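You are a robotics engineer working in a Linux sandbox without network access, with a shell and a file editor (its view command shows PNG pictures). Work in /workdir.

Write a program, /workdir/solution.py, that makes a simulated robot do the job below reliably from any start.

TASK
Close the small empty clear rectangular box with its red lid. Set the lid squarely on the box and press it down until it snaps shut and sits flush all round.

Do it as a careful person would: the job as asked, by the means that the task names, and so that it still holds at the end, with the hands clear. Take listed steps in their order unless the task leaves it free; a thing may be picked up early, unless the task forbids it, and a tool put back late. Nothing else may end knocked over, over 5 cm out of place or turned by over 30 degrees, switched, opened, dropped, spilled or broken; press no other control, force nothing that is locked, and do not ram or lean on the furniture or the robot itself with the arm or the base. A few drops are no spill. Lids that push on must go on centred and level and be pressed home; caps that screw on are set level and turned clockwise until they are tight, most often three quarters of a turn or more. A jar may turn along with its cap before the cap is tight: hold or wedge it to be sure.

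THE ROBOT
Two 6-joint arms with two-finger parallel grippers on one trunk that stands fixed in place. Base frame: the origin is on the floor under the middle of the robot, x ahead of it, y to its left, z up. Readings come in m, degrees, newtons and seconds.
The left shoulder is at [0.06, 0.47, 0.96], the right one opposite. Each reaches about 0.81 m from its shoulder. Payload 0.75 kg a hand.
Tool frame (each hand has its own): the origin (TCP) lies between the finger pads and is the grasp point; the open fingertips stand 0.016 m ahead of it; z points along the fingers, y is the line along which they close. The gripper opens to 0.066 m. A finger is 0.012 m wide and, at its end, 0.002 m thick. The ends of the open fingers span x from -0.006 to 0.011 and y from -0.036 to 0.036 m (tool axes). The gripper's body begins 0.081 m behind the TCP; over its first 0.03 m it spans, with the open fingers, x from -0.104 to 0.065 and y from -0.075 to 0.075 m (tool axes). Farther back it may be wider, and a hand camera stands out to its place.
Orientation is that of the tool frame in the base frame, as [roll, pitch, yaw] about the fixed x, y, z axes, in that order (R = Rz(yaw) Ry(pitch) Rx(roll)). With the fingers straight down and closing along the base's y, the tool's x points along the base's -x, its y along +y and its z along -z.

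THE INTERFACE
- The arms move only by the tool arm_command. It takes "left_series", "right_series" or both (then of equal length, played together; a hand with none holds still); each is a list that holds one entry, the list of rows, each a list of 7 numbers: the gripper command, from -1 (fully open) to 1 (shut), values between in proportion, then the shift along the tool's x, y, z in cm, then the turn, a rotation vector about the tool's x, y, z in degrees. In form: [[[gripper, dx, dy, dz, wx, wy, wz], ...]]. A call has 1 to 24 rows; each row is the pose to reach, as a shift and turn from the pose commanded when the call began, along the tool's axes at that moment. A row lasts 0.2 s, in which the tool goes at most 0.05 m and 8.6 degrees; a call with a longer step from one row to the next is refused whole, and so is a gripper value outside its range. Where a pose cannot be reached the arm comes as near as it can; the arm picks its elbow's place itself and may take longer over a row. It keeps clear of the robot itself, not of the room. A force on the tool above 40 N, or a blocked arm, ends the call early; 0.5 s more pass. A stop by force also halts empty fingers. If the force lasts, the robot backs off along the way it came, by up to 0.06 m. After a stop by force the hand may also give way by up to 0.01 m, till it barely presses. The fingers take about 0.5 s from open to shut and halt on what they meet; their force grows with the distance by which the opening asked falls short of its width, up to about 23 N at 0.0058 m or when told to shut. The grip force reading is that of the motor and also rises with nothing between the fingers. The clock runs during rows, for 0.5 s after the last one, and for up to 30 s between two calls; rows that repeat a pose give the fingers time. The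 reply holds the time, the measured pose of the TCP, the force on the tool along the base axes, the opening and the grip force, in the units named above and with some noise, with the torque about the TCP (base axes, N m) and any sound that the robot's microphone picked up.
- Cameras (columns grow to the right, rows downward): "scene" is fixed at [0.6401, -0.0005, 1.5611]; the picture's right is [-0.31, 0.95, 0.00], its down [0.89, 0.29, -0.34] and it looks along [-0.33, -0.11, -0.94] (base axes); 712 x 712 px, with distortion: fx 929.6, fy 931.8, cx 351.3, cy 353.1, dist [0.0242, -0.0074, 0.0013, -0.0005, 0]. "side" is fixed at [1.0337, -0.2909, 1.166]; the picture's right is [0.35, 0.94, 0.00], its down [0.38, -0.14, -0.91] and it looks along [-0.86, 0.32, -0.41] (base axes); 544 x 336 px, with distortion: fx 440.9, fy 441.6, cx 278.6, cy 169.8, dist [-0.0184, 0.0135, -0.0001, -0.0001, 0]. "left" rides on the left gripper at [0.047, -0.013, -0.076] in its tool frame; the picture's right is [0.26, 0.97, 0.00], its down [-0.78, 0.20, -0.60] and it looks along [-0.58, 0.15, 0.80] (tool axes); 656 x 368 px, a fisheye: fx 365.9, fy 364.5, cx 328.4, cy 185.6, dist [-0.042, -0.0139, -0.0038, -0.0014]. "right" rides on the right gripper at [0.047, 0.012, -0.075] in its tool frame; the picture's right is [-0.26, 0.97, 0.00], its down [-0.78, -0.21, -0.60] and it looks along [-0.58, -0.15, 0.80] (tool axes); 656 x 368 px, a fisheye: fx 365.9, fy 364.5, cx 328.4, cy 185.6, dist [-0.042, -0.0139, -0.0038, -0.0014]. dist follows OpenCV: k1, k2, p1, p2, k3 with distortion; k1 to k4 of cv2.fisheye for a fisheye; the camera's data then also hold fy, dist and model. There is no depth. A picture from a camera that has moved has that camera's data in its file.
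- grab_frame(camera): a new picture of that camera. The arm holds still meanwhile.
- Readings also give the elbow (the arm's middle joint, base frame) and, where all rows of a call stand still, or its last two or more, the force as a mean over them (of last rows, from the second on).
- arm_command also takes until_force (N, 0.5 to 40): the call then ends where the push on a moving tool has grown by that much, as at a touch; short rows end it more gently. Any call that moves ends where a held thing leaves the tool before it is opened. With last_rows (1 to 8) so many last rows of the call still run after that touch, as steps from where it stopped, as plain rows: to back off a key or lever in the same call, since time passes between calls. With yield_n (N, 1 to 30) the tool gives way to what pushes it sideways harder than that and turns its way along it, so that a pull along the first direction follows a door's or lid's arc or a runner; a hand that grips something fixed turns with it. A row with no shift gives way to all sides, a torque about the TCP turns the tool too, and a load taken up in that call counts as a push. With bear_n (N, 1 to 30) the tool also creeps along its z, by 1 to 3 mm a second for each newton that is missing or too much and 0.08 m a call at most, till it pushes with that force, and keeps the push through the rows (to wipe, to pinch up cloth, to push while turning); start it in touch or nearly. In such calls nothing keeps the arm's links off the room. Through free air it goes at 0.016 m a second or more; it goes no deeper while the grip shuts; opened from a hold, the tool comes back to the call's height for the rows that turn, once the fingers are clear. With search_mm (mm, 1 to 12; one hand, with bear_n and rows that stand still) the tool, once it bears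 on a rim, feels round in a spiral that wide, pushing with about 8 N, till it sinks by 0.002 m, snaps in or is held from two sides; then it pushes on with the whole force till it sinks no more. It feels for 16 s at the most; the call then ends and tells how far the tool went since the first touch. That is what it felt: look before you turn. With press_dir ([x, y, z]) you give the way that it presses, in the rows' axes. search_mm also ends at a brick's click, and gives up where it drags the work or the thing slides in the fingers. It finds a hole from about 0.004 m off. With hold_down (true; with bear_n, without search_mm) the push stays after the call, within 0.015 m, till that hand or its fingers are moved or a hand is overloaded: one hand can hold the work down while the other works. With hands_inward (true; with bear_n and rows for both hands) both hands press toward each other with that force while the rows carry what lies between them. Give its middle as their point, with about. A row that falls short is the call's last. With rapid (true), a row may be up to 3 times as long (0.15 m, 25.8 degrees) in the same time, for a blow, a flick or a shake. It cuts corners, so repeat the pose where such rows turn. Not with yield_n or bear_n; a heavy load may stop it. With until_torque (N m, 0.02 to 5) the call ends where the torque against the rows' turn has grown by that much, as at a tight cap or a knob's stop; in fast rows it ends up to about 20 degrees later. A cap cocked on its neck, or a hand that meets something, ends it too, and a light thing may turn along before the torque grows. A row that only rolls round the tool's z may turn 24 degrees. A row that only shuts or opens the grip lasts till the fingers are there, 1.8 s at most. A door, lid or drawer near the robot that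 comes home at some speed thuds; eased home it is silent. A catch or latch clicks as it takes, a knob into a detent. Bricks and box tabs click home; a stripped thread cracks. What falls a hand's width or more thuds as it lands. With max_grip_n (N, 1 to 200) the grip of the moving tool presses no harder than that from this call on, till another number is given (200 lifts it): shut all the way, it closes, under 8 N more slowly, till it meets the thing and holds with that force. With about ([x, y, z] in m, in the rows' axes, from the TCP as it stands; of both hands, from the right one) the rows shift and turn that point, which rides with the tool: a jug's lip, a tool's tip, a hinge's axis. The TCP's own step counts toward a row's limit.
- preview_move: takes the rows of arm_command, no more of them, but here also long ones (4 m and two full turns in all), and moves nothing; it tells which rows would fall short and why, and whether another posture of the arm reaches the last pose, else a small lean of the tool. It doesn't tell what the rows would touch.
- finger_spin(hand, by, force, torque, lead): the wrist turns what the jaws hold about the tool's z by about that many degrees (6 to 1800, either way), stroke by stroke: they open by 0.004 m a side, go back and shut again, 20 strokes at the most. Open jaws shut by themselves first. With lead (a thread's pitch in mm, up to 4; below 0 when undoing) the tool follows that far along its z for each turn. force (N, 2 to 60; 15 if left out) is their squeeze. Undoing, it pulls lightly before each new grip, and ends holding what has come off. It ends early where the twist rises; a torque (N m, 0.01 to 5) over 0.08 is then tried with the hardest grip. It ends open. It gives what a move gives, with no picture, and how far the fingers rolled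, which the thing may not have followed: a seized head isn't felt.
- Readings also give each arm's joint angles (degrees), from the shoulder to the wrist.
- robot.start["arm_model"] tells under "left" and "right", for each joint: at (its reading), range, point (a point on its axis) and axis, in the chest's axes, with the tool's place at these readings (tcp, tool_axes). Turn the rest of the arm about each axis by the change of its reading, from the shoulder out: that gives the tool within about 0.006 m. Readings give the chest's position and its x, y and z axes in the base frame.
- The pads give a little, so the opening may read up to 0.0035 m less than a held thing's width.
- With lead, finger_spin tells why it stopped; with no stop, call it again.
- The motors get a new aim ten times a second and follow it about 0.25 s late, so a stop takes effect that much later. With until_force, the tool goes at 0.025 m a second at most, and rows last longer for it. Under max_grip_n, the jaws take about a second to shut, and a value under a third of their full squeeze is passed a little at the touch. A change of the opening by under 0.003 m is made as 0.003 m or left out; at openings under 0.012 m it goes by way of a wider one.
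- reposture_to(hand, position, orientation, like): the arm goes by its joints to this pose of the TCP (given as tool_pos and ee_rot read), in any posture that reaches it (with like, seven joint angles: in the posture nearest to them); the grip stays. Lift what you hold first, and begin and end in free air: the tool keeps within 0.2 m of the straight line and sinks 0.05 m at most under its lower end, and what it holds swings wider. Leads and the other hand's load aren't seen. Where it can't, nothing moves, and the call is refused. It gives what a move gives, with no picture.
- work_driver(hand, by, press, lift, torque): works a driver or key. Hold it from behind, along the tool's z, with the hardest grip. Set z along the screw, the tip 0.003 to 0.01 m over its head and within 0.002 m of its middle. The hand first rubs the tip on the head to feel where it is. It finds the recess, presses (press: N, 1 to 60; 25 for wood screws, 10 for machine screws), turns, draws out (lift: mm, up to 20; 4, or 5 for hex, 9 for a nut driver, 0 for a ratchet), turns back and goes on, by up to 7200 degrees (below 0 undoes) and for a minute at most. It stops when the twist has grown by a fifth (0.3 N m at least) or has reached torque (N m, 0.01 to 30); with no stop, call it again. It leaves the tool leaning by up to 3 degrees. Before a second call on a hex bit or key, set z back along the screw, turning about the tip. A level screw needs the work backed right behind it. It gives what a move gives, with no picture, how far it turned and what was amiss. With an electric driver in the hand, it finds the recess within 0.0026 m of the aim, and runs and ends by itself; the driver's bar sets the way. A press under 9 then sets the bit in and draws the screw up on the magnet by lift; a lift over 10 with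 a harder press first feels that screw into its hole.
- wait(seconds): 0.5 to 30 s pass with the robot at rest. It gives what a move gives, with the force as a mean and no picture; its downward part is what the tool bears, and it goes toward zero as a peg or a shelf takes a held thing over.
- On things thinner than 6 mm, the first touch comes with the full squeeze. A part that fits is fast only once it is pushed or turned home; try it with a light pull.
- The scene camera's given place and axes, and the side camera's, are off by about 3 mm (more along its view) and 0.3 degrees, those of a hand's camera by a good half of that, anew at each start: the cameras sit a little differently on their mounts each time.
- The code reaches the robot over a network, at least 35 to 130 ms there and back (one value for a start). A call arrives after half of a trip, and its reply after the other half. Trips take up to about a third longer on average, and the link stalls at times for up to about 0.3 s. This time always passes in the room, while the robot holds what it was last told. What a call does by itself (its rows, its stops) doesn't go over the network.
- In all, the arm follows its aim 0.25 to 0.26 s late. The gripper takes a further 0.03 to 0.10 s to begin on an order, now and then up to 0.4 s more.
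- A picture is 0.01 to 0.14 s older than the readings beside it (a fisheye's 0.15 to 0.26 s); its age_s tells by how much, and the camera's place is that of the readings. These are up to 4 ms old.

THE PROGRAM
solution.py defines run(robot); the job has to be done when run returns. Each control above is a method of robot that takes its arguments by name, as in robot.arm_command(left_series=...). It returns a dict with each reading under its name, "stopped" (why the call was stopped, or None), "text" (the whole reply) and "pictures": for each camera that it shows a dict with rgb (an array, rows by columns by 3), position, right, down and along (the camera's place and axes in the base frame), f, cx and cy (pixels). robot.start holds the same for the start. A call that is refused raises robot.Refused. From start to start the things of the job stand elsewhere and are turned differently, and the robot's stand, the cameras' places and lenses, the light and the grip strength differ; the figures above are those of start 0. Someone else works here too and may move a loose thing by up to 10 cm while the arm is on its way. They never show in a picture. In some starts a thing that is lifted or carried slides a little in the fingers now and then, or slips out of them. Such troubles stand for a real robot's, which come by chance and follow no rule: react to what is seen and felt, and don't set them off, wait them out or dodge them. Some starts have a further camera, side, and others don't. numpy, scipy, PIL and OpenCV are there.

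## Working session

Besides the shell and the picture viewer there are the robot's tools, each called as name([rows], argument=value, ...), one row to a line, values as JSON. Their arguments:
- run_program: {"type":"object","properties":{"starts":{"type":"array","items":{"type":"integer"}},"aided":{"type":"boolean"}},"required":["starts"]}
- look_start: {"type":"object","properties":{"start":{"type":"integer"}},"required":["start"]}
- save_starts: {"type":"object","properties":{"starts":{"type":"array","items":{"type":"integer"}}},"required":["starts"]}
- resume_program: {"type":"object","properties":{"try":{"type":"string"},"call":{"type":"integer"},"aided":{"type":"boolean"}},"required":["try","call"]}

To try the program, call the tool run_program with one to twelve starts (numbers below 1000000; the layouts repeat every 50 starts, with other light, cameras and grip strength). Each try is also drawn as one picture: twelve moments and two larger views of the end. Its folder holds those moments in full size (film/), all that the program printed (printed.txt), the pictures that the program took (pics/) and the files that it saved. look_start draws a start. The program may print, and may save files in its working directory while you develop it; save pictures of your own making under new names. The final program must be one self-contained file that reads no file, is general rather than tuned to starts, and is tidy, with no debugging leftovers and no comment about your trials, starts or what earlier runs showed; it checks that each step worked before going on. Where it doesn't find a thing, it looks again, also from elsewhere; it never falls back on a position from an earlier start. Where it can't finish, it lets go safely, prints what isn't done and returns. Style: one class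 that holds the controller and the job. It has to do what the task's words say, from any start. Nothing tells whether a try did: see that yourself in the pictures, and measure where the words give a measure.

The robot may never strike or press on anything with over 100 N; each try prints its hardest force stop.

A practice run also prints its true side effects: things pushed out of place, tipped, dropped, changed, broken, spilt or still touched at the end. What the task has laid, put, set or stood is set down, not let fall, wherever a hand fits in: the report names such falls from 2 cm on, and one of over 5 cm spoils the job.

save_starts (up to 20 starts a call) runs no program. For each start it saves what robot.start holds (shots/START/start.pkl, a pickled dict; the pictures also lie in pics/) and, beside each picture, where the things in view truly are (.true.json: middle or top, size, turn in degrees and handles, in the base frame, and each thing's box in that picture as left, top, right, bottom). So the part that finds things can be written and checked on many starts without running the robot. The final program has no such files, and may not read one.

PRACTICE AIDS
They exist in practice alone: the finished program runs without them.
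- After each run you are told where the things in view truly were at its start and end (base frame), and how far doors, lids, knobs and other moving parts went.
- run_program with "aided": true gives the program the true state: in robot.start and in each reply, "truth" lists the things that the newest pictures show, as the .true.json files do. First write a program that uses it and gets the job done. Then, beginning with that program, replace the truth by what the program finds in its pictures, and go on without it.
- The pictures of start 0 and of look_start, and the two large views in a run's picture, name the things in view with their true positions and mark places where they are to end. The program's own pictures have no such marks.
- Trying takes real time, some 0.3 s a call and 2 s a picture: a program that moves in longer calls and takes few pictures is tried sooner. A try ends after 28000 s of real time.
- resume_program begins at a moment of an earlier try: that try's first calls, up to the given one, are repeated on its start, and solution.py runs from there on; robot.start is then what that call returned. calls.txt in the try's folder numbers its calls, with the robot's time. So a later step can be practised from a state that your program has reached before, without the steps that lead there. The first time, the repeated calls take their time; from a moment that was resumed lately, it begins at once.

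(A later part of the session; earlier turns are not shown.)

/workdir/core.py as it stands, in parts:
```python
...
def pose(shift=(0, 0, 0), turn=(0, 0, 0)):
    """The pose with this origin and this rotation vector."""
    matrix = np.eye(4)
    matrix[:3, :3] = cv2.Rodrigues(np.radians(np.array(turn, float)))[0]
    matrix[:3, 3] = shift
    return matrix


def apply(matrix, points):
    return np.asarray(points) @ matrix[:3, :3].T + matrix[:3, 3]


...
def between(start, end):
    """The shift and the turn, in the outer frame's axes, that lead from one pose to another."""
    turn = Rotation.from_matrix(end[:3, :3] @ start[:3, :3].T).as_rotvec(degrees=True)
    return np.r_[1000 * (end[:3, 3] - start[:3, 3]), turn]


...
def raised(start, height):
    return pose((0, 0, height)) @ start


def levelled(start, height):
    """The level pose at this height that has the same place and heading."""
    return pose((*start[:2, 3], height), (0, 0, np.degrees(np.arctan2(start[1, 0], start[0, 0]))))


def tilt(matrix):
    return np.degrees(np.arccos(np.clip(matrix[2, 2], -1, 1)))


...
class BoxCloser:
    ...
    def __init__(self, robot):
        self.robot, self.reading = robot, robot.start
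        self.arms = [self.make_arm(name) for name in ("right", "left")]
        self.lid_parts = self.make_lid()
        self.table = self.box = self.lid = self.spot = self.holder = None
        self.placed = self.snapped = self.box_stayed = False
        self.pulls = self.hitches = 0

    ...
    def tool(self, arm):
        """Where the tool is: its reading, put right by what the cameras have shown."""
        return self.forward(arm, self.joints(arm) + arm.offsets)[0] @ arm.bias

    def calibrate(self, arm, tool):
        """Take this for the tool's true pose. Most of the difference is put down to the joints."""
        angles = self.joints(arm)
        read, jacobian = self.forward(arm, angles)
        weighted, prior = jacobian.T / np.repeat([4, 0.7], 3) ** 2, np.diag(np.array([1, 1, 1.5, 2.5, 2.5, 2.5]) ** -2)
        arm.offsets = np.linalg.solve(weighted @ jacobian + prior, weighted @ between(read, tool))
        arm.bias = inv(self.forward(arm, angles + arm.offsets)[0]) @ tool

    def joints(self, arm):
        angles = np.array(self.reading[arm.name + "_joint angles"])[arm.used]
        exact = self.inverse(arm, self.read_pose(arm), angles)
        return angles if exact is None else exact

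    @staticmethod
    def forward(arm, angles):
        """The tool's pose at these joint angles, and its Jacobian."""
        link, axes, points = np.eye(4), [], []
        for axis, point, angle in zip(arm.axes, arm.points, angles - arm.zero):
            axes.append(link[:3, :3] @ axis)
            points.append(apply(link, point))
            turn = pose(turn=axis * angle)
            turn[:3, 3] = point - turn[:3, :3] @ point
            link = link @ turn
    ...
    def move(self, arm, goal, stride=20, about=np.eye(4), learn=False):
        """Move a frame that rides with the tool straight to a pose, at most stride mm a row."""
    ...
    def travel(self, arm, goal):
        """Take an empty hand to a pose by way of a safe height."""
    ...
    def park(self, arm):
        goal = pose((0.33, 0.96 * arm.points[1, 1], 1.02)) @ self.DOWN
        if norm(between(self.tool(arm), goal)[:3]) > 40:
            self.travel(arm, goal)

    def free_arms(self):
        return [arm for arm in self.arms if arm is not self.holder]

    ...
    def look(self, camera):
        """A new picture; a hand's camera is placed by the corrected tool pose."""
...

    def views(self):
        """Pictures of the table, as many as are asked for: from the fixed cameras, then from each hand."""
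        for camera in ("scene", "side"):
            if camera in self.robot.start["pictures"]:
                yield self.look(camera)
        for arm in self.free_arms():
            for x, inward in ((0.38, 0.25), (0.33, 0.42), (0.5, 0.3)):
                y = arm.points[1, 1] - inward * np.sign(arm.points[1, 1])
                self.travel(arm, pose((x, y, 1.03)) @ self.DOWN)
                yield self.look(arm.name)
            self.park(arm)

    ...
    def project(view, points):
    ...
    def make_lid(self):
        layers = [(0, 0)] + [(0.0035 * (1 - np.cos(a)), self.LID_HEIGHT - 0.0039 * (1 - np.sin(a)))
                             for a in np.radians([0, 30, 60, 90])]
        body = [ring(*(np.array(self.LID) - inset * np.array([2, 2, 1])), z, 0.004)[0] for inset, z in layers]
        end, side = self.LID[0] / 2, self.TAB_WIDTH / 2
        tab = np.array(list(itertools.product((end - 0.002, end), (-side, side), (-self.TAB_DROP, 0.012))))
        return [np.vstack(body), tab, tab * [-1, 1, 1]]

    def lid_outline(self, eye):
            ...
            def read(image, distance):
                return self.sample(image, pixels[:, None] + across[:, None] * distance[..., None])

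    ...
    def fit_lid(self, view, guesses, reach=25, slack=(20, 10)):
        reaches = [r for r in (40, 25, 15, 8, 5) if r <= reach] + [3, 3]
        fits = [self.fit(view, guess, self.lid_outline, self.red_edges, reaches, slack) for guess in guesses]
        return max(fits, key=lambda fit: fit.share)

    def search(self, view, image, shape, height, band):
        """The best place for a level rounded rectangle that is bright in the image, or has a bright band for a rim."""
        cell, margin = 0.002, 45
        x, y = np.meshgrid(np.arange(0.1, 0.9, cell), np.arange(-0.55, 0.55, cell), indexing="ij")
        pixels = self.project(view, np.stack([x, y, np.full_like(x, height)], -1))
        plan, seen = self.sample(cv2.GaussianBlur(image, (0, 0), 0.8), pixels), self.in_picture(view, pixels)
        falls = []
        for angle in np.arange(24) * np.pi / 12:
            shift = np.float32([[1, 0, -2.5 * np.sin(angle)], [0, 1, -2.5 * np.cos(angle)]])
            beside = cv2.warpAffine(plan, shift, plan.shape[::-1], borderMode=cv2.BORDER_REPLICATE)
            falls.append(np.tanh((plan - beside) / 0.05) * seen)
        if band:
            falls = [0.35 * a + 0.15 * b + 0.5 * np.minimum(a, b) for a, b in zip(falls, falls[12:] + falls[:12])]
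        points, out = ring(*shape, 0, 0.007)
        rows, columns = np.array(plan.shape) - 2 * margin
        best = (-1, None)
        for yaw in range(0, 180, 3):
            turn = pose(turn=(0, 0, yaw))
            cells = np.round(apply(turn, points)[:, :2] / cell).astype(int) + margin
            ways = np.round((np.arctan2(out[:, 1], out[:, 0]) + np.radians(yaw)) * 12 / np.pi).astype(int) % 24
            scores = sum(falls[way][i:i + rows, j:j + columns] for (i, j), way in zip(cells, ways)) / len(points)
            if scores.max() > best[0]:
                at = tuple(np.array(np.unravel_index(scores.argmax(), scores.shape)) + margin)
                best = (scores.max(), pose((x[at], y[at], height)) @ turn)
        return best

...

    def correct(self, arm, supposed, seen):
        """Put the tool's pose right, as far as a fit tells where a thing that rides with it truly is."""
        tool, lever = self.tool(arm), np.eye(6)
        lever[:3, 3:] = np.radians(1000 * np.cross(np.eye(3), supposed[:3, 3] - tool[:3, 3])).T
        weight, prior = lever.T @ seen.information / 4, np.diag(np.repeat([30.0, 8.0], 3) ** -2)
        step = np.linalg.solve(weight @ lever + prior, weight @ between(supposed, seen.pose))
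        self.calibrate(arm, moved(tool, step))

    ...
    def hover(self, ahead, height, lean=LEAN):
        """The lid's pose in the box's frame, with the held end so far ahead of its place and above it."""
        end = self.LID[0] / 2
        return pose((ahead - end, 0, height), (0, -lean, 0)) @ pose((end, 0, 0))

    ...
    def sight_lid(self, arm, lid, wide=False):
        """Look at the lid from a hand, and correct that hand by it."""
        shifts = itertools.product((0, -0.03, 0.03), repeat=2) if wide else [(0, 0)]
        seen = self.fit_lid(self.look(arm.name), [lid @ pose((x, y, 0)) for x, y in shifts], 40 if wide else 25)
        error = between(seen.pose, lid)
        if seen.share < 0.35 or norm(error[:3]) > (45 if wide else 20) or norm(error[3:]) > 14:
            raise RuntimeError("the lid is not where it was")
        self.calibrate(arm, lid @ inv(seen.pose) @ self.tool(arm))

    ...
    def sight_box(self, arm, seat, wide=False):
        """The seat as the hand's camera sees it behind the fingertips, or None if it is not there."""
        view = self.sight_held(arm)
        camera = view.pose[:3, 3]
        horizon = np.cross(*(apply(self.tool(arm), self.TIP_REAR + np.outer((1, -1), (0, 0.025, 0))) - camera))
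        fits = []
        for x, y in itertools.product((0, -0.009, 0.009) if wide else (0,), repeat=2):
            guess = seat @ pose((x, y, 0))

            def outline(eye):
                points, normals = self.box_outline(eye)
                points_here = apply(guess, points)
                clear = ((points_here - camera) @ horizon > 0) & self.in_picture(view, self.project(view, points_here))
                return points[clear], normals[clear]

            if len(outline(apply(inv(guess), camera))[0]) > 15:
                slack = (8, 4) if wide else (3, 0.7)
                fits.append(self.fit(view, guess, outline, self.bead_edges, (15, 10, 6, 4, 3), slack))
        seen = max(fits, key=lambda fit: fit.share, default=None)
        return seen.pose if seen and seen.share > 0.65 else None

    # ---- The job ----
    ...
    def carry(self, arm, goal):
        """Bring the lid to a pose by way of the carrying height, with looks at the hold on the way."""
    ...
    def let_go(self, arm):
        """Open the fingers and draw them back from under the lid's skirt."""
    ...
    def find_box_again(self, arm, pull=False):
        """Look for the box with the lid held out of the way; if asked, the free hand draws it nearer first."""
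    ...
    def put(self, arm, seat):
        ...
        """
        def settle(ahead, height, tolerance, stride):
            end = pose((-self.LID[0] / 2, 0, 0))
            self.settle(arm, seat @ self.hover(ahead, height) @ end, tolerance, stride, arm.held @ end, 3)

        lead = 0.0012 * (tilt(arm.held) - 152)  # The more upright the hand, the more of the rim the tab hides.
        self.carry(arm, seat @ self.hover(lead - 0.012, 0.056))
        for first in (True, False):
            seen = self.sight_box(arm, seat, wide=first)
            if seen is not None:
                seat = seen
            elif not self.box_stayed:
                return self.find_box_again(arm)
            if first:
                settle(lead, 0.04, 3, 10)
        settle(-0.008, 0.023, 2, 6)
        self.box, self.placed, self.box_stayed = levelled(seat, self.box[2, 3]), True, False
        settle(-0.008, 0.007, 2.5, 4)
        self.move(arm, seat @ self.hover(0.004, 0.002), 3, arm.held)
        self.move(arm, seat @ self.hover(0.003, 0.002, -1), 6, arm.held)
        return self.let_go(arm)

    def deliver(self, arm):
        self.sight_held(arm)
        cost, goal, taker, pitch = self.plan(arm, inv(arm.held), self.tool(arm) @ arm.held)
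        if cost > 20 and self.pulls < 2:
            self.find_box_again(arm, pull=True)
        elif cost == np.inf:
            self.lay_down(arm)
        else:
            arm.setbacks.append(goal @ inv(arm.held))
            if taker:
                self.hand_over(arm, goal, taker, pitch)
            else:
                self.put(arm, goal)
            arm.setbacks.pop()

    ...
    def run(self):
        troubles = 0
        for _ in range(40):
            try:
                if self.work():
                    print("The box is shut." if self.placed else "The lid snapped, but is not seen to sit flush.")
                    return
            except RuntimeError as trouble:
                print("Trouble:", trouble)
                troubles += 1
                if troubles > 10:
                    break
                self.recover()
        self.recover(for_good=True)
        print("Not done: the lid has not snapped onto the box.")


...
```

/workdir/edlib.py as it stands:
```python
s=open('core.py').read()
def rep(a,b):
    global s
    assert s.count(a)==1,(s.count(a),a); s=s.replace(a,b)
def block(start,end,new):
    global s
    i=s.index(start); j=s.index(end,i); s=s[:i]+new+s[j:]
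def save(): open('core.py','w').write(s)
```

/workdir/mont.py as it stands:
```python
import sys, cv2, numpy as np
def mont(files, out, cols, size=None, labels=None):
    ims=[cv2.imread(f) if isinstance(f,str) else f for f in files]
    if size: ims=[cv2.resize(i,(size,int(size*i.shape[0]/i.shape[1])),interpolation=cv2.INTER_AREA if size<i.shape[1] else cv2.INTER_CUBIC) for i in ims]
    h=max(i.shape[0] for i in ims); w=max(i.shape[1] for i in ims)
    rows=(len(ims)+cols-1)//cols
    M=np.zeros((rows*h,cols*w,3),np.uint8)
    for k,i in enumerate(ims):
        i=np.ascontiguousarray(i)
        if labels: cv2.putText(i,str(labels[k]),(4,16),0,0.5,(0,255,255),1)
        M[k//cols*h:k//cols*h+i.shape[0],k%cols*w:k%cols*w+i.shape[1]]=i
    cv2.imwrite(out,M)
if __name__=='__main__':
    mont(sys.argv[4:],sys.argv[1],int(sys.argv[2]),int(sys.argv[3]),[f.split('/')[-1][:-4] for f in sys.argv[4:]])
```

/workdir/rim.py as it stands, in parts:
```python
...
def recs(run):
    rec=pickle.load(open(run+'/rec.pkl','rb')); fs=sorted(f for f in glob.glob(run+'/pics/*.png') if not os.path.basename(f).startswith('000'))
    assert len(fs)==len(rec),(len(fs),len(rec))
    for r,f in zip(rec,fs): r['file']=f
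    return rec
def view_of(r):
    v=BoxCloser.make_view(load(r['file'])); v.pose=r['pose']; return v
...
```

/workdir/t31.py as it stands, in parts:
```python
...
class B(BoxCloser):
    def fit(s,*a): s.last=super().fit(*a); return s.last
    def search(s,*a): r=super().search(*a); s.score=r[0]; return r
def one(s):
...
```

```bash
cd /workdir && cat > ed8.py <<'E'
from edlib import *
block('''    def views(self):''','''    @staticmethod
    def make_view''','''    def views(self):
        """Pictures of the table, as many as are asked for: from the scene camera, then from the free hands."""
        yield self.look("scene")
        for arm in self.free_arms():
            for outward in (0.24, 0.06):
                self.travel(arm, pose((0.27, outward * np.sign(arm.points[1, 1]), 1.04)) @ self.DOWN)
                yield self.look(arm.name)
            self.park(arm)

''')
rep('''        """The best place for a level rounded rectangle that is bright in the image, or has a bright band for a rim."""''',
'''        """Scored places for a level rounded rectangle that is bright in the image, or has a bright band for a rim."""''')
rep('''np.arange(0.1, 0.9, cell), np.arange(-0.55, 0.55, cell)''','''np.arange(0.1, 0.85, cell), np.arange(-0.5, 0.5, cell)''')
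block('''        best = (-1, None)
        for yaw in range(0, 180, 3):''','''    def correct(self''','''        found = []
        for yaw in range(0, 180, 3):
            turn = pose(turn=(0, 0, yaw))
            cells = np.round(apply(turn, points)[:, :2] / cell).astype(int) + margin
            ways = np.round((np.arctan2(out[:, 1], out[:, 0]) + np.radians(yaw)) * 12 / np.pi).astype(int) % 24
            scores = sum(falls[way][i:i + rows, j:j + columns] for (i, j), way in zip(cells, ways)) / len(points)
            at = tuple(np.array(np.unravel_index(scores.argmax(), scores.shape)) + margin)
            found.append((scores.max(), pose((x[at], y[at], height)) @ turn))
        return sorted(found, key=itemgetter(0), reverse=True)

    def find_lid(self, view):
        heights = np.arange(0.66, 0.87, 0.03) if self.table is None else self.table + np.array([0.02, 0.045, 0.07])
        shape, image = np.array(self.LID) - [0.005, 0.005, 0.0025], np.clip(view.red, 0.12, 0.3)
        _, place = max((self.search(view, image, shape, height, False)[0] for height in heights), key=itemgetter(0))
        place = raised(place, -self.LID_HEIGHT / 2)
        leans = [pose(turn=turn) for turn in ((0, 0, 0), (25, 0, 0), (-25, 0, 0), (0, 20, 0), (0, -20, 0))]
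        level = leaning = None
        for _ in range(3):
            level = self.fit_lid(view, [level.pose if level else place], 15, (30, 30, 30, 0.3, 0.3, 10))
            leaning = self.fit_lid(view, [leaning.pose] if leaning else [place @ lean for lean in leans], 15, (30, 15))
        lid = level if level.share > leaning.share - 0.04 else leaning
        return lid.pose if lid.share > 0.55 and heights[0] - 0.04 < lid.pose[2, 3] < heights[-1] + 0.02 else None

    def find_box(self, view):
        slack, seat = (15, 5) if view.fisheye else (10, 10, 6, 0.1, 0.1, 5), self.table + self.SEAT_HEIGHT
        options = []
        for score, place in self.search(view, view.blue, self.RIM, seat + self.RIM_HEIGHT, True)[:8]:
            box = self.fit(view, raised(place, -self.RIM_HEIGHT), self.box_outline, self.bead_edges, (8, 5, 3, 3), slack)
            options.append((score + box.share, box.pose))
        score, box = max(options, key=itemgetter(0))
        return levelled(box, seat) if score > 1.08 else None

''')
rep('''np.diag(np.repeat([30.0, 8.0], 3) ** -2)''','''np.diag(np.array([20, 20, 6, 0.5, 0.5, 6]) ** -2)''')
rep('''        if seen.share < 0.35 or norm(error[:3]) > (45 if wide else 20) or norm(error[3:]) > 14:''',
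'''        allowance = min(1 + 0.3 * self.troubles, 2) if wide else 0.8
        if seen.share < 0.35 or norm(error[:3]) > 24 * allowance or norm(error[3:]) > 9 * allowance:''')
rep('''        self.pulls = self.hitches = 0''','''        self.pulls = self.troubles = self.hitches = 0''')
rep('''        troubles = 0
''','')
rep('''                troubles += 1
                if troubles > 10:''','''                self.troubles += 1
                if self.troubles > 10:''')
rep('''        """The seat as the hand's camera sees it behind the fingertips, or None if it is not there."""''',
'''        """Look at the rim behind the fingertips and correct the hand by it. Returns the seat, or None."""''')
rep('''                slack = (8, 4) if wide else (3, 0.7)''','''                slack = (8, 2.5) if wide else (4, 1)''')
rep('''        return seen.pose if seen and seen.share > 0.65 else None
''','''        if seen is None or seen.share < 0.62:
            return None
        seat = levelled(seen.pose, seat[2, 3])
        self.calibrate(arm, seat @ inv(seen.pose) @ self.tool(arm))
        return seat
''')
block('''        def settle(ahead, height, tolerance, stride):''','''    def deliver(self''','''        end = pose((-self.LID[0] / 2, 0, 0))

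        def settle(ahead, height, tolerance, stride):
            self.settle(arm, seat @ self.hover(ahead, height) @ end, tolerance, stride, arm.held @ end, 3)

        lead = 0.0012 * (tilt(arm.held) - 152)  # The more upright the hand, the more of the rim the tab hides.
        self.carry(arm, seat @ self.hover(lead - 0.012, 0.056))
        for first in (True, False):
            seen = self.sight_box(arm, seat, wide=first)
            if seen is not None:
                seat = self.box = seen
            elif not self.box_stayed:
                return self.find_box_again(arm)
            if first:
                settle(lead, 0.04, 3, 10)
        settle(-0.008, 0.023, 2, 6)
        settle(-0.008, 0.007, 2.5, 4)
        self.placed, self.box_stayed = True, False
        self.move(arm, seat @ self.hover(0.004, 0.002), 3, arm.held)
        for waggle in (0, 2.5, -2.5, 0):  # A far end that has come down on the rim slips into place.
            self.move(arm, seat @ self.hover(0.003, 0.002, -2) @ end @ pose(turn=(0, 0, waggle)), 6, arm.held @ end)
        return self.let_go(arm)

''')
save()
E
python3 ed8.py; python3 - <<'E'
s=open('/workdir/t31.py').read()
s=s.replace("r=super().search(*a); s.score=r[0]; return r","r=super().search(*a); s.score=r[0][0]; return r")
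open('/workdir/t31.py','w').write(s)
E
OMP_NUM_THREADS=1 python3 t31.py scene | cut -c1-120
```

```text
  0 scene lid 1.00 [-4.3  2.9 -6.3 -0.3  0.3 -0.3] box 0.82 0.31 [-3.6  4.8 -6.3  0.   0.  -0.3]
  1 scene lid 0.90 [ 2.9 -0.6  2.3 -0.   0.1  0.1] box 0.56 0.35 [ 0.7 -0.1  2.3  0.   0.   0.3]
  2 scene lid 0.88 [ 2.8 -4.7  4.4 -0.1  0.2 -0.1] box 0.83 0.30 [ 3.3 -3.6  0.   0.   0.   0.1]
  3 scene lid 0.67 [-0.3 -4.4 -4.1  0.  -0.4  0.1] box 0.83 0.23 [-0.9 -3.5  0.   0.   0.  -0.5]
  4 scene lid 0.75 [ 9.4 -2.  -4.8  1.  -1.8  0.5] box 0.89 0.39 [ 6.2 -1.2  0.   0.   0.   0.1]
  5 scene lid 1.00 [ 2.5  2.9  2.7 -0.2 -0.2  0.3] box 0.93 1.00 [1.9 3.3 2.7 0.  0.  0.6]
  6 scene lid 0.81 [-0.5  3.2 -3.3  0.2 -0.4  0.2] box 0.94 0.32 [-1.2  2.8  0.   0.   0.  -0. ]
  7 scene lid 0.94 [ 4.5 -3.2 -0.7  0.  -0.3 -0.3] box 0.60 0.89 [ 1.2 -1.6 -0.7  0.   0.  -0.6]
  8 scene lid 0.63 [ 0.4 -6.  -8.9 -0.2 -0.2  0.5] box 0.54 0.30 [-10.7  -2.3   0.    0.    0.   -0.2]
  9 scene lid 0.42 None box 0.73 0.34 [-3.9 -0.5  0.   0.   0.  -0.3]
 10 scene lid 0.86 [-1.8  0.7 -6.4  0.  -0.4  0.5] box 0.73 0.39 [-5.5  3.2  0.   0.   0.   0.4]
 11 scene lid 1.00 [ 1.4  0.7  5.  -0.   0.  -0.2] box 0.53 0.43 [ 0.4  0.8  5.   0.   0.  -0.4]
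 12 scene lid 0.94 [ 1.8 -1.1 -2.1  0.  -0.3 -0.2] box 0.85 0.34 [-0.4  0.2 -2.1  0.   0.   0.5]
 13 scene lid 1.00 [ 3.3 -0.  -3.2 -0.1  0.2  0.1] box 0.83 0.36 [ 5.5 -2.3 -3.2  0.   0.   0.1]
 14 scene lid 0.76 [-6.   3.2 -8.3  0.   0.2  0.4] box 0.83 0.94 [-5.6  3.2  0.   0.   0.  -0.2]
 15 scene lid 0.99 [-1.6 -4.7 -6.7 -0.3 -0.3  0.2] box 0.69 0.36 [-3.1 -3.5 -6.7  0.   0.   0.6]
 16 scene lid 0.98 [ 0.2 -0.8  0.9  0.1 -0.1 -0.1] box 0.58 0.24 [-0.6 -0.2  0.9  0.   0.  -0.3]
 17 scene lid 0.81 [-4.  -3.4 -3.9  0.2  0.1  0. ] box 0.90 0.42 [-3.4 -0.7  0.   0.   0.  -0.6]
 18 scene lid 0.65 [ 1.1  1.2 -6.4  0.  -0.3  0.1] box 0.72 0.99 [0.2 2.8 0.  0.  0.  0.5]
 19 scene lid 0.98 [-5.3 -3.3 -4.5 -0.2  0.1 -0.4] box 0.88 0.30 [-2.7 -1.2 -4.5  0.   0.   0.1]
 20 scene lid 1.00 [-10.3  -3.   -2.6  -0.   -0.    0.2] box 0.92 0.44 [-9.4 -5.  -2.6  0.   0.  -0.5]
 21 scene lid 0.91 [-2.8 -0.6 -1.   0.  -0.   0.3] box 0.60 0.26 [-4.4 -0.3 -1.   0.   0.  -0.1]
 22 scene lid 0.79 [-0.1 -0.3  1.3 -0.2  0.2 -0.1] box 0.96 0.21 [0.1 2.  0.  0.  0.  0.3]
 23 scene lid 0.99 [-7.5  1.  -4.8 -0.1 -0.   0.2] box 0.82 0.43 [-5.4 -1.2 -4.8  0.   0.   0.5]
 24 scene lid 0.76 [ 0.3  0.3  0.5  0.1 -0.  -0.2] box 0.87 0.36 [-0.7  0.8  0.   0.   0.  -0. ]
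 25 scene lid 0.68 [-0.8 -4.2 -5.8  0.1 -0.1  0.1] box 0.62 0.51 [-3.3 -3.2  0.   0.   0.  -0.2]
 26 scene lid 0.91 [ 4.9  1.6 -2.   0.1 -0.2 -0.3] box 0.88 1.00 [ 3.7  3.3 -2.   0.   0.  -0.4]
 27 scene lid 0.99 [-4.  -4.2  4.9  0.5  0.4 -0.2] box 0.89 0.41 [-2.6 -2.5  4.9  0.   0.   0.2]
 28 scene lid 0.60 [ 1.8 -2.1  0.8  0.1 -0.3  0.4] box 0.57 0.98 [-3.3 -0.3  0.   0.   0.   0.3]
 29 scene lid 0.99 [ 6.1  2.7 -1.3 -0.2 -0.5  0.3] box 0.67 0.32 [ 1.8  2.2 -1.3  0.   0.   0.8]
 50 scene lid 0.89 [-0.9 -1.5  4.7 -0.2  0.2 -0.1] box 0.67 0.27 [-0.1 -1.   0.   0.   0.  -0.1]
 51 scene lid 0.80 [ 0.7 -4.1  4.4 -0.1 -0.   0.3] box 0.71 0.32 [ 0.  -4.5  0.   0.   0.   0.3]
 52 scene lid 0.91 [ -0.5 -12.3  -6.8  -0.1  -0.8   0.1] box 0.69 0.36 [ 0.7 -7.1 -6.8  0.   0.   0. ]
 53 scene lid 0.69 [-3.4  2.8 -4.8  0.1 -0.1  0.1] box 0.53 0.29 [-4.2  2.3  0.   0.   0.   0.2]
 54 scene lid 0.94 [ 1.2 -4.  -1.1  0.1 -0.2  0.3] box 0.81 0.31 [-0.  -3.6 -1.1  0.   0.   0.1]
 55 scene lid 0.99 [-0.  -4.   4.6 -0.5  0.1  0.2] box 0.80 0.26 [-0.5 -3.   4.6  0.   0.   0.6]
 56 scene lid 0.91 [-1.7 -4.8 -8.1  0.2 -0.3 -0.1] box 0.86 0.72 [-1.4 -1.1 -8.1  0.   0.  -0.1]
 57 scene lid 0.99 [ 3.8  4.  -4.2  0.1 -0.4 -0.1] box 0.87 0.31 [ 2.4  4.3 -4.2  0.   0.  -0.2]
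 58 scene lid 0.41 None box 0.80 0.31 [-3.1 -3.8  0.   0.   0.  -0.4]
 59 scene lid 0.77 [ -1.   -9.8 -10.8  -0.2  -0.4   0.5] box 0.78 0.96 [-3.1 -6.8  0.   0.   0.   0.1]
 60 scene lid 0.73 [ 8.6 -7.3  0.3 -0.  -0.6  0.2] box 0.90 0.32 [ 6.5 -4.2  0.   0.   0.   0.2]
 61 scene lid 0.83 [ 1.3 -5.6 -9.6  0.1 -0.5 -0.1] box 0.77 0.32 [-0.9 -2.4  0.   0.   0.  -0.4]
 62 scene lid 0.99 [ 0.8  0.2 -9.  -0.   0.1 -0.2] box 0.34 0.68 None
 63 scene lid 1.00 [ 3.5 -2.8 -1.2  0.1  0.1 -0.1] box 0.80 0.39 [ 2.4 -2.2 -1.2  0.   0.  -0.2]
 64 scene lid 0.77 [  3.8   0.4 -11.3   0.1   0.3   0.2] box 0.90 0.38 [ 0.1 -0.7  0.   0.   0.  -0.4]
 65 scene lid 1.00 [-1.7 -3.8 -8.8 -0.   0.1  0.2] box 0.51 0.33 [-3.2 -4.6 -8.8  0.   0.   0.9]
 66 scene lid 0.81 [-1.  -3.6 -4.7 -0.2  0.1  0.1] box 0.75 0.27 [ 0.8 -3.7  0.   0.   0.  -0.4]
 67 scene lid 0.99 [ 3.9  3.   3.2 -0.1 -0.1  0. ] box 0.62 0.38 [ 3.1  0.4  3.2  0.   0.  -0.1]
 68 scene lid 0.43 [ 7.2 -4.5  4.6  0.  -0.1 -0.2] box 0.93 0.33 [ 6.4 -2.2  0.   0.   0.   0.4]
 69 scene lid 0.90 [-0.1 -6.  -0.4  0.   0.  -0.4] box 0.65 0.20 [ 1.6 -3.3  0.   0.   0.   0. ]
 70 scene lid 0.97 [ 0.1  3.6 -7.1 -0.1 -0.1  0.1] box 0.78 0.52 [ 2.  -0.1 -7.1  0.   0.  -0.4]
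 71 scene lid 0.99 [-1.  -1.2 -2.1 -0.1 -0.2 -0.1] box 0.54 0.36 [-2.9  0.2 -2.1  0.   0.  -0.1]
 72 scene lid 0.99 [ 0.6  1.3 -1.6 -0.  -0.3 -0.1] box 0.86 0.30 [ 1.1  1.  -1.6  0.   0.   0.3]
 73 scene lid 0.86 [ -4.7  -2.4 -12.1   0.7  -0.4  -0.1] box 0.77 1.00 [-3.1  0.2  0.   0.   0.   0.1]
 74 scene lid 0.99 [ 1.  -4.3  3.1 -0.   0.  -0.1] box 0.78 0.43 [ 1.  -3.1  3.1  0.   0.   0.1]
 75 scene lid 0.95 [ 0.6 -4.5  3.4  0.1 -0.5 -0.1] box 0.87 0.29 [-1.8 -3.6  3.4  0.   0.  -0.1]
 76 scene lid 0.99 [-1.  -0.6 -6.3  0.1 -0.3  0. ] box 0.90 1.00 [-2.1  1.2 -6.3  0.   0.  -0.5]
 77 scene lid 0.76 [ 3.7 -0.2  6.8  0.2 -0.1  0.1] box 0.73 0.28 [1.7 0.5 0.  0.  0.  0.3]
 78 scene lid 1.00 [-1.7  3.4 -7.2 -0.2  0.1  0.1] box 0.78 0.43 [-1.7  3.  -7.2  0.   0.   0.2]
 79 scene lid 0.73 [-2.6 -2.  -6.9 -0.  -0.   0.3] box 0.51 0.44 [-5.3 -4.   0.   0.   0.   1. ]
107 scene lid 0.98 [ 1.  -0.6 -5.6  0.1 -0.4  0.1] box 0.52 0.30 [-5.1 -1.9 -5.6  0.   0.   0.5]
114 scene lid 0.88 [ -0.2  -1.2 -14.6  -0.1  -0.4   0.1] box 0.65 0.28 [ 7.1  2.4  0.   0.   0.  -0.3]
125 scene lid 0.77 [-2.6 -2.5 -9.  -0.1 -0.1  0.1] box 0.67 0.84 [-3.6 -0.   0.   0.   0.   0.3]
128 scene lid 1.00 [ 3.5  1.   1.2 -0.3  0.2 -0.1] box 0.78 0.41 [ 4.3  1.5  1.2  0.   0.  -0.1]
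157 scene lid 0.94 [ 4.8 -5.8 -5.3 -0.2  0.1 -0.3] box 0.79 0.34 [ 1.9 -3.  -5.3  0.   0.  -0. ]
164 scene lid 0.98 [  0.8   2.6 -10.5   0.1   0.1  -0.1] box 0.88 0.24 [ -0.8   3.  -10.5   0.    0.   -0.7]
175 scene lid 0.99 [ 7.4 -6.8  0.8  0.1 -0.5  0.1] box 0.79 0.32 [ 3.8 -7.5  0.8  0.   0.   0.1]
178 scene lid 0.91 [-0.  -4.4 -9.4  0.1 -0.3  0.1] box 0.65 0.39 [ 1.1 -2.2 -9.4  0.   0.   0.2]
207 scene lid 0.89 [-1.   2.1 -5.6 -0.6  0.1 -0.2] box 0.82 1.00 [-2.4  4.3  0.   0.   0.   0. ]
228 scene lid 0.98 [-4.  -0.4 -2.6 -0.2 -0.1  0.2] box 0.82 0.42 [-2.8 -2.2 -2.6  0.   0.   0.2]
```

```bash
cd /workdir && grep -E 'lid right share' runs/020_start7/printed.txt runs/020_start14/printed.txt runs/017_start7/printed.txt| cut -c1-170 | head -40; python3 mont.py v/a.png 3 656 $(ls runs/020_start7/pics/*right.png | sed -n '2,7p') $(ls runs/020_start14/pics/*right.png | sed -n '2,7p')
```

```text
runs/020_start7/printed.txt:  [7] lid right share 0.66 [ 0.3512 -0.1087  0.732 ] rpy [   1.3    0.7 -178.8] d [-3.3 -5.4  3.9 -1.3 -0.7  1.3]  box [0.346, 0.11, 0.75] -10
runs/020_start7/printed.txt:  [9] lid right share 0.56 [ 0.3568 -0.1057  0.7235] rpy [   1.5    4.2 -177.9] d [ 2.3 -2.3 -4.6 -1.4 -4.3  2.1]  box [0.346, 0.11, 0.75] -10
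runs/020_start7/printed.txt:  [13] lid right share 0.53 [ 0.3566 -0.1046  0.7281] rpy [   1.6   -0.7 -179.6] d [ 2.  -1.2 -0.  -1.7  0.7  0.5]  box [0.346, 0.11, 0.75] -1
runs/020_start7/printed.txt:  [19] lid right share 0.23 [ 0.352  -0.1047  0.729 ] rpy [   0.1    1.5 -178.6] d [ 0.8 -1.5 -0.6 -0.2 -1.1  1.4]  box [0.346, 0.11, 0.75] -1
runs/020_start7/printed.txt:  [19] lid right share 0.48 [ 0.3522 -0.1025  0.7328] rpy [ -3.4  -5.7 179.7] d [ 1.   0.7  3.3  3.3  6.1 -0.5]  box [0.346, 0.11, 0.75] -106.
runs/020_start7/printed.txt:  [22] lid right share 0.34 [ 0.3485 -0.1036  0.7293] rpy [  -3.     0.3 -177.5] d [-3.7 -1.1 -3.5 -0.3 -6.   2.9]  box [0.346, 0.11, 0.75] -1
runs/020_start14/printed.txt:  [15] lid right share 0.92 [ 0.352  -0.1     0.7234] rpy [  1.5   1.9 179.1] d [ 7.7 -3.3  1.5 -1.5 -1.9 -1.1]  box [0.373, 0.075, 0.75] -14
runs/020_start14/printed.txt:  [17] lid right share 0.75 [ 0.3448 -0.0966  0.7228] rpy [   0.3    0.1 -179.8] d [ 0.5  0.1  0.9 -0.3 -0.1 -0.1]  box [0.373, 0.075, 0.75] 
runs/020_start14/printed.txt:  [24] lid right share 0.66 [ 0.3441 -0.0967  0.7217] rpy [   0.1    0.1 -179.5] d [-0.2 -0.  -0.1 -0.1 -0.1  0.3]  box [0.373, 0.075, 0.75] 
runs/020_start14/printed.txt:  [31] lid right share 0.46 [ 0.3419 -0.0968  0.722 ] rpy [   0.    -0.1 -179.7] d [ 0.5  0.3  1.4 -0.1  0.2  0. ]  box [0.373, 0.075, 0.75] 
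runs/020_start14/printed.txt:  [31] lid right share 0.45 [ 0.3419 -0.0968  0.722 ] rpy [   0.1   -0.1 -179.7] d [ 0.6  0.3  1.4 -0.1  0.2 -0. ]  box [0.373, 0.075, 0.75] 
runs/020_start14/printed.txt:  [33] lid right share 0.43 [ 0.3415 -0.0976  0.7349] rpy [  -0.    -0.1 -179.6] d [ 0.1 -0.4  0.4  0.1  0.  -0.1]  box [0.373, 0.075, 0.75] 
runs/020_start14/printed.txt:  [33] lid right share 0.44 [ 0.3415 -0.0976  0.7349] rpy [  -0.    -0.1 -179.6] d [ 0.2 -0.5  0.5  0.1  0.  -0. ]  box [0.373, 0.075, 0.75] 
runs/020_start14/printed.txt:  [35] lid right share 0.41 [ 0.3406 -0.1002  0.8301] rpy [   1.3   -9.  -179. ] d [-0.4 -0.6 -1.1 -0.9 -0.8  1. ]  box [0.373, 0.075, 0.75] 
runs/020_start14/printed.txt:  [35] lid right share 0.39 [ 0.3405 -0.1003  0.83  ] rpy [   1.5   -9.  -178.9] d [-0.5 -0.6 -1.2 -1.  -0.8  1.2]  box [0.373, 0.075, 0.75] 
runs/020_start14/printed.txt:  [37] lid right share 0.43 [ 0.3509 -0.0436  0.8337] rpy [ -1.8  -9.7 138.9] d [ 0.8  1.8 -0.3  1.3 -1.  -1.6]  box [0.373, 0.075, 0.75] -14
runs/020_start14/printed.txt:  [37] lid right share 0.46 [ 0.3518 -0.0426  0.8302] rpy [ -2.9  -6.4 137.8] d [ 1.8  2.8 -3.8  0.  -4.1 -2.9]  box [0.373, 0.075, 0.75] -14
```

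View /workdir/v/a.png

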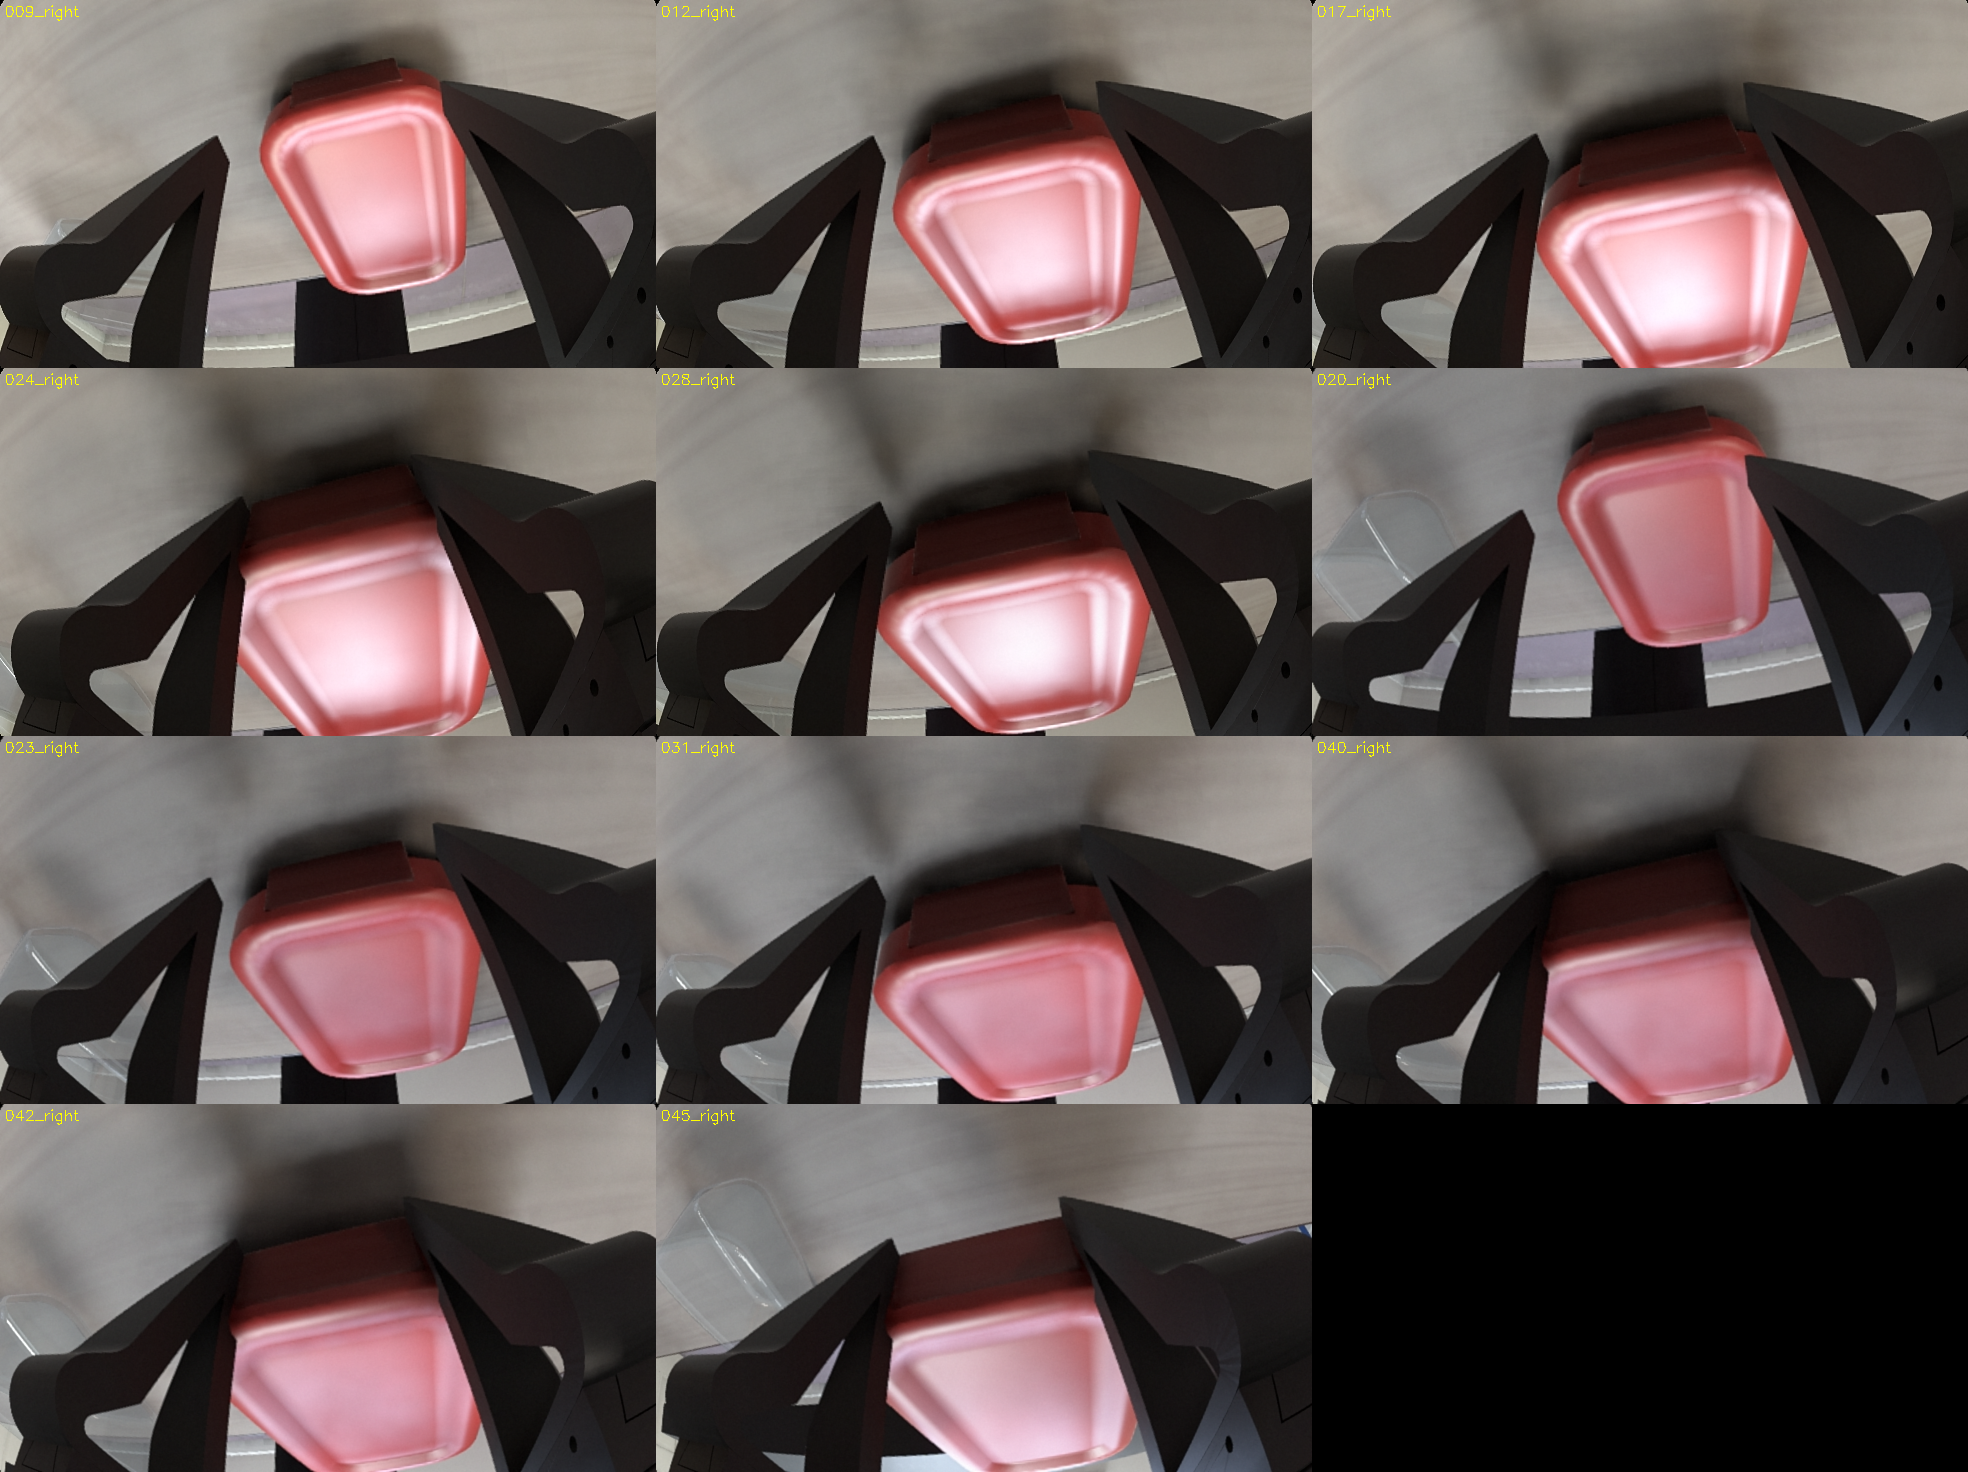

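```bash
cd /workdir && cat > ol.py <<'E'
"""overlay lid refits: ol.py run n..."""
from rim import *
import sys
class B(BoxCloser):
    def __init__(s): s.lid_parts=s.make_lid()
    def red_edges(s,view,read,offsets,scale,normals):
        o,f=super().red_edges(view,read,offsets,scale,normals); s.o,s.f=o,f; return o,f
def guess(r,v):
    if 'sight_held' in r['stage']: return r['held'][r['cam']]
    return min([r['lid'],r['lid']@BoxCloser.ABOUT_FACE],key=lambda l:norm(apply(l,(-0.085,0,0))-v.pose[:3,3]))
if __name__=='__main__':
  o=[]; b=B()
  for a in sys.argv[1:]:
    run,ns=a.split(':'); ns=[int(x) for x in ns.split(',')]
    for r in recs('runs/'+run):
        if r['n'] in ns:
            v=view_of(r); g=guess(r,v); f=b.fit_lid(v,[g],*((5,(1.5,1.5)) if 'sight_held' in r['stage'] else ()))
            print(run,r['n'],round(f.share,2),between(g,f.pose))
            K=2; x0,x1,y0,y1=190,520,40,368; ims=[]
            for src in (255*(np.clip(v.rgb[...,::-1],0,255)/255)**0.6,cv2.cvtColor(np.clip(v.red*500,0,255).astype(np.uint8),cv2.COLOR_GRAY2BGR)):
                im=cv2.resize(src[y0:y1,x0:x1].astype(np.uint8),None,fx=K,fy=K,interpolation=cv2.INTER_CUBIC)
                P=b.project(v,apply(f.pose,b.lid_outline(apply(inv(f.pose),v.pose[:3,3]))[0]))
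                for k,p in enumerate(P):
                    k=min(k,len(b.f)-1); c=(0,255,0) if b.f[k] and abs(b.o[k])<1 else (0,255,255) if b.f[k] else (255,0,0)
                    cv2.circle(im,tuple(np.round((p-[x0,y0]+0.5)*K-0.5).astype(int)),1,c,-1)
                ims.append(im)
            o.append(np.vstack(ims))
  cv2.imwrite('v/a.png',np.hstack(o))
E
python3 ol.py 020_start7:9,19 020_start14:35
```

```text
020_start7 9 0.56 [ 2.28 -2.32 -4.64 -1.42 -4.25  2.15]
020_start7 19 0.23 [ 0.79 -1.5  -0.57 -0.23 -1.07  1.41]
020_start14 35 0.41 [-0.43 -0.55 -1.08 -0.88 -0.83  1.05]
```

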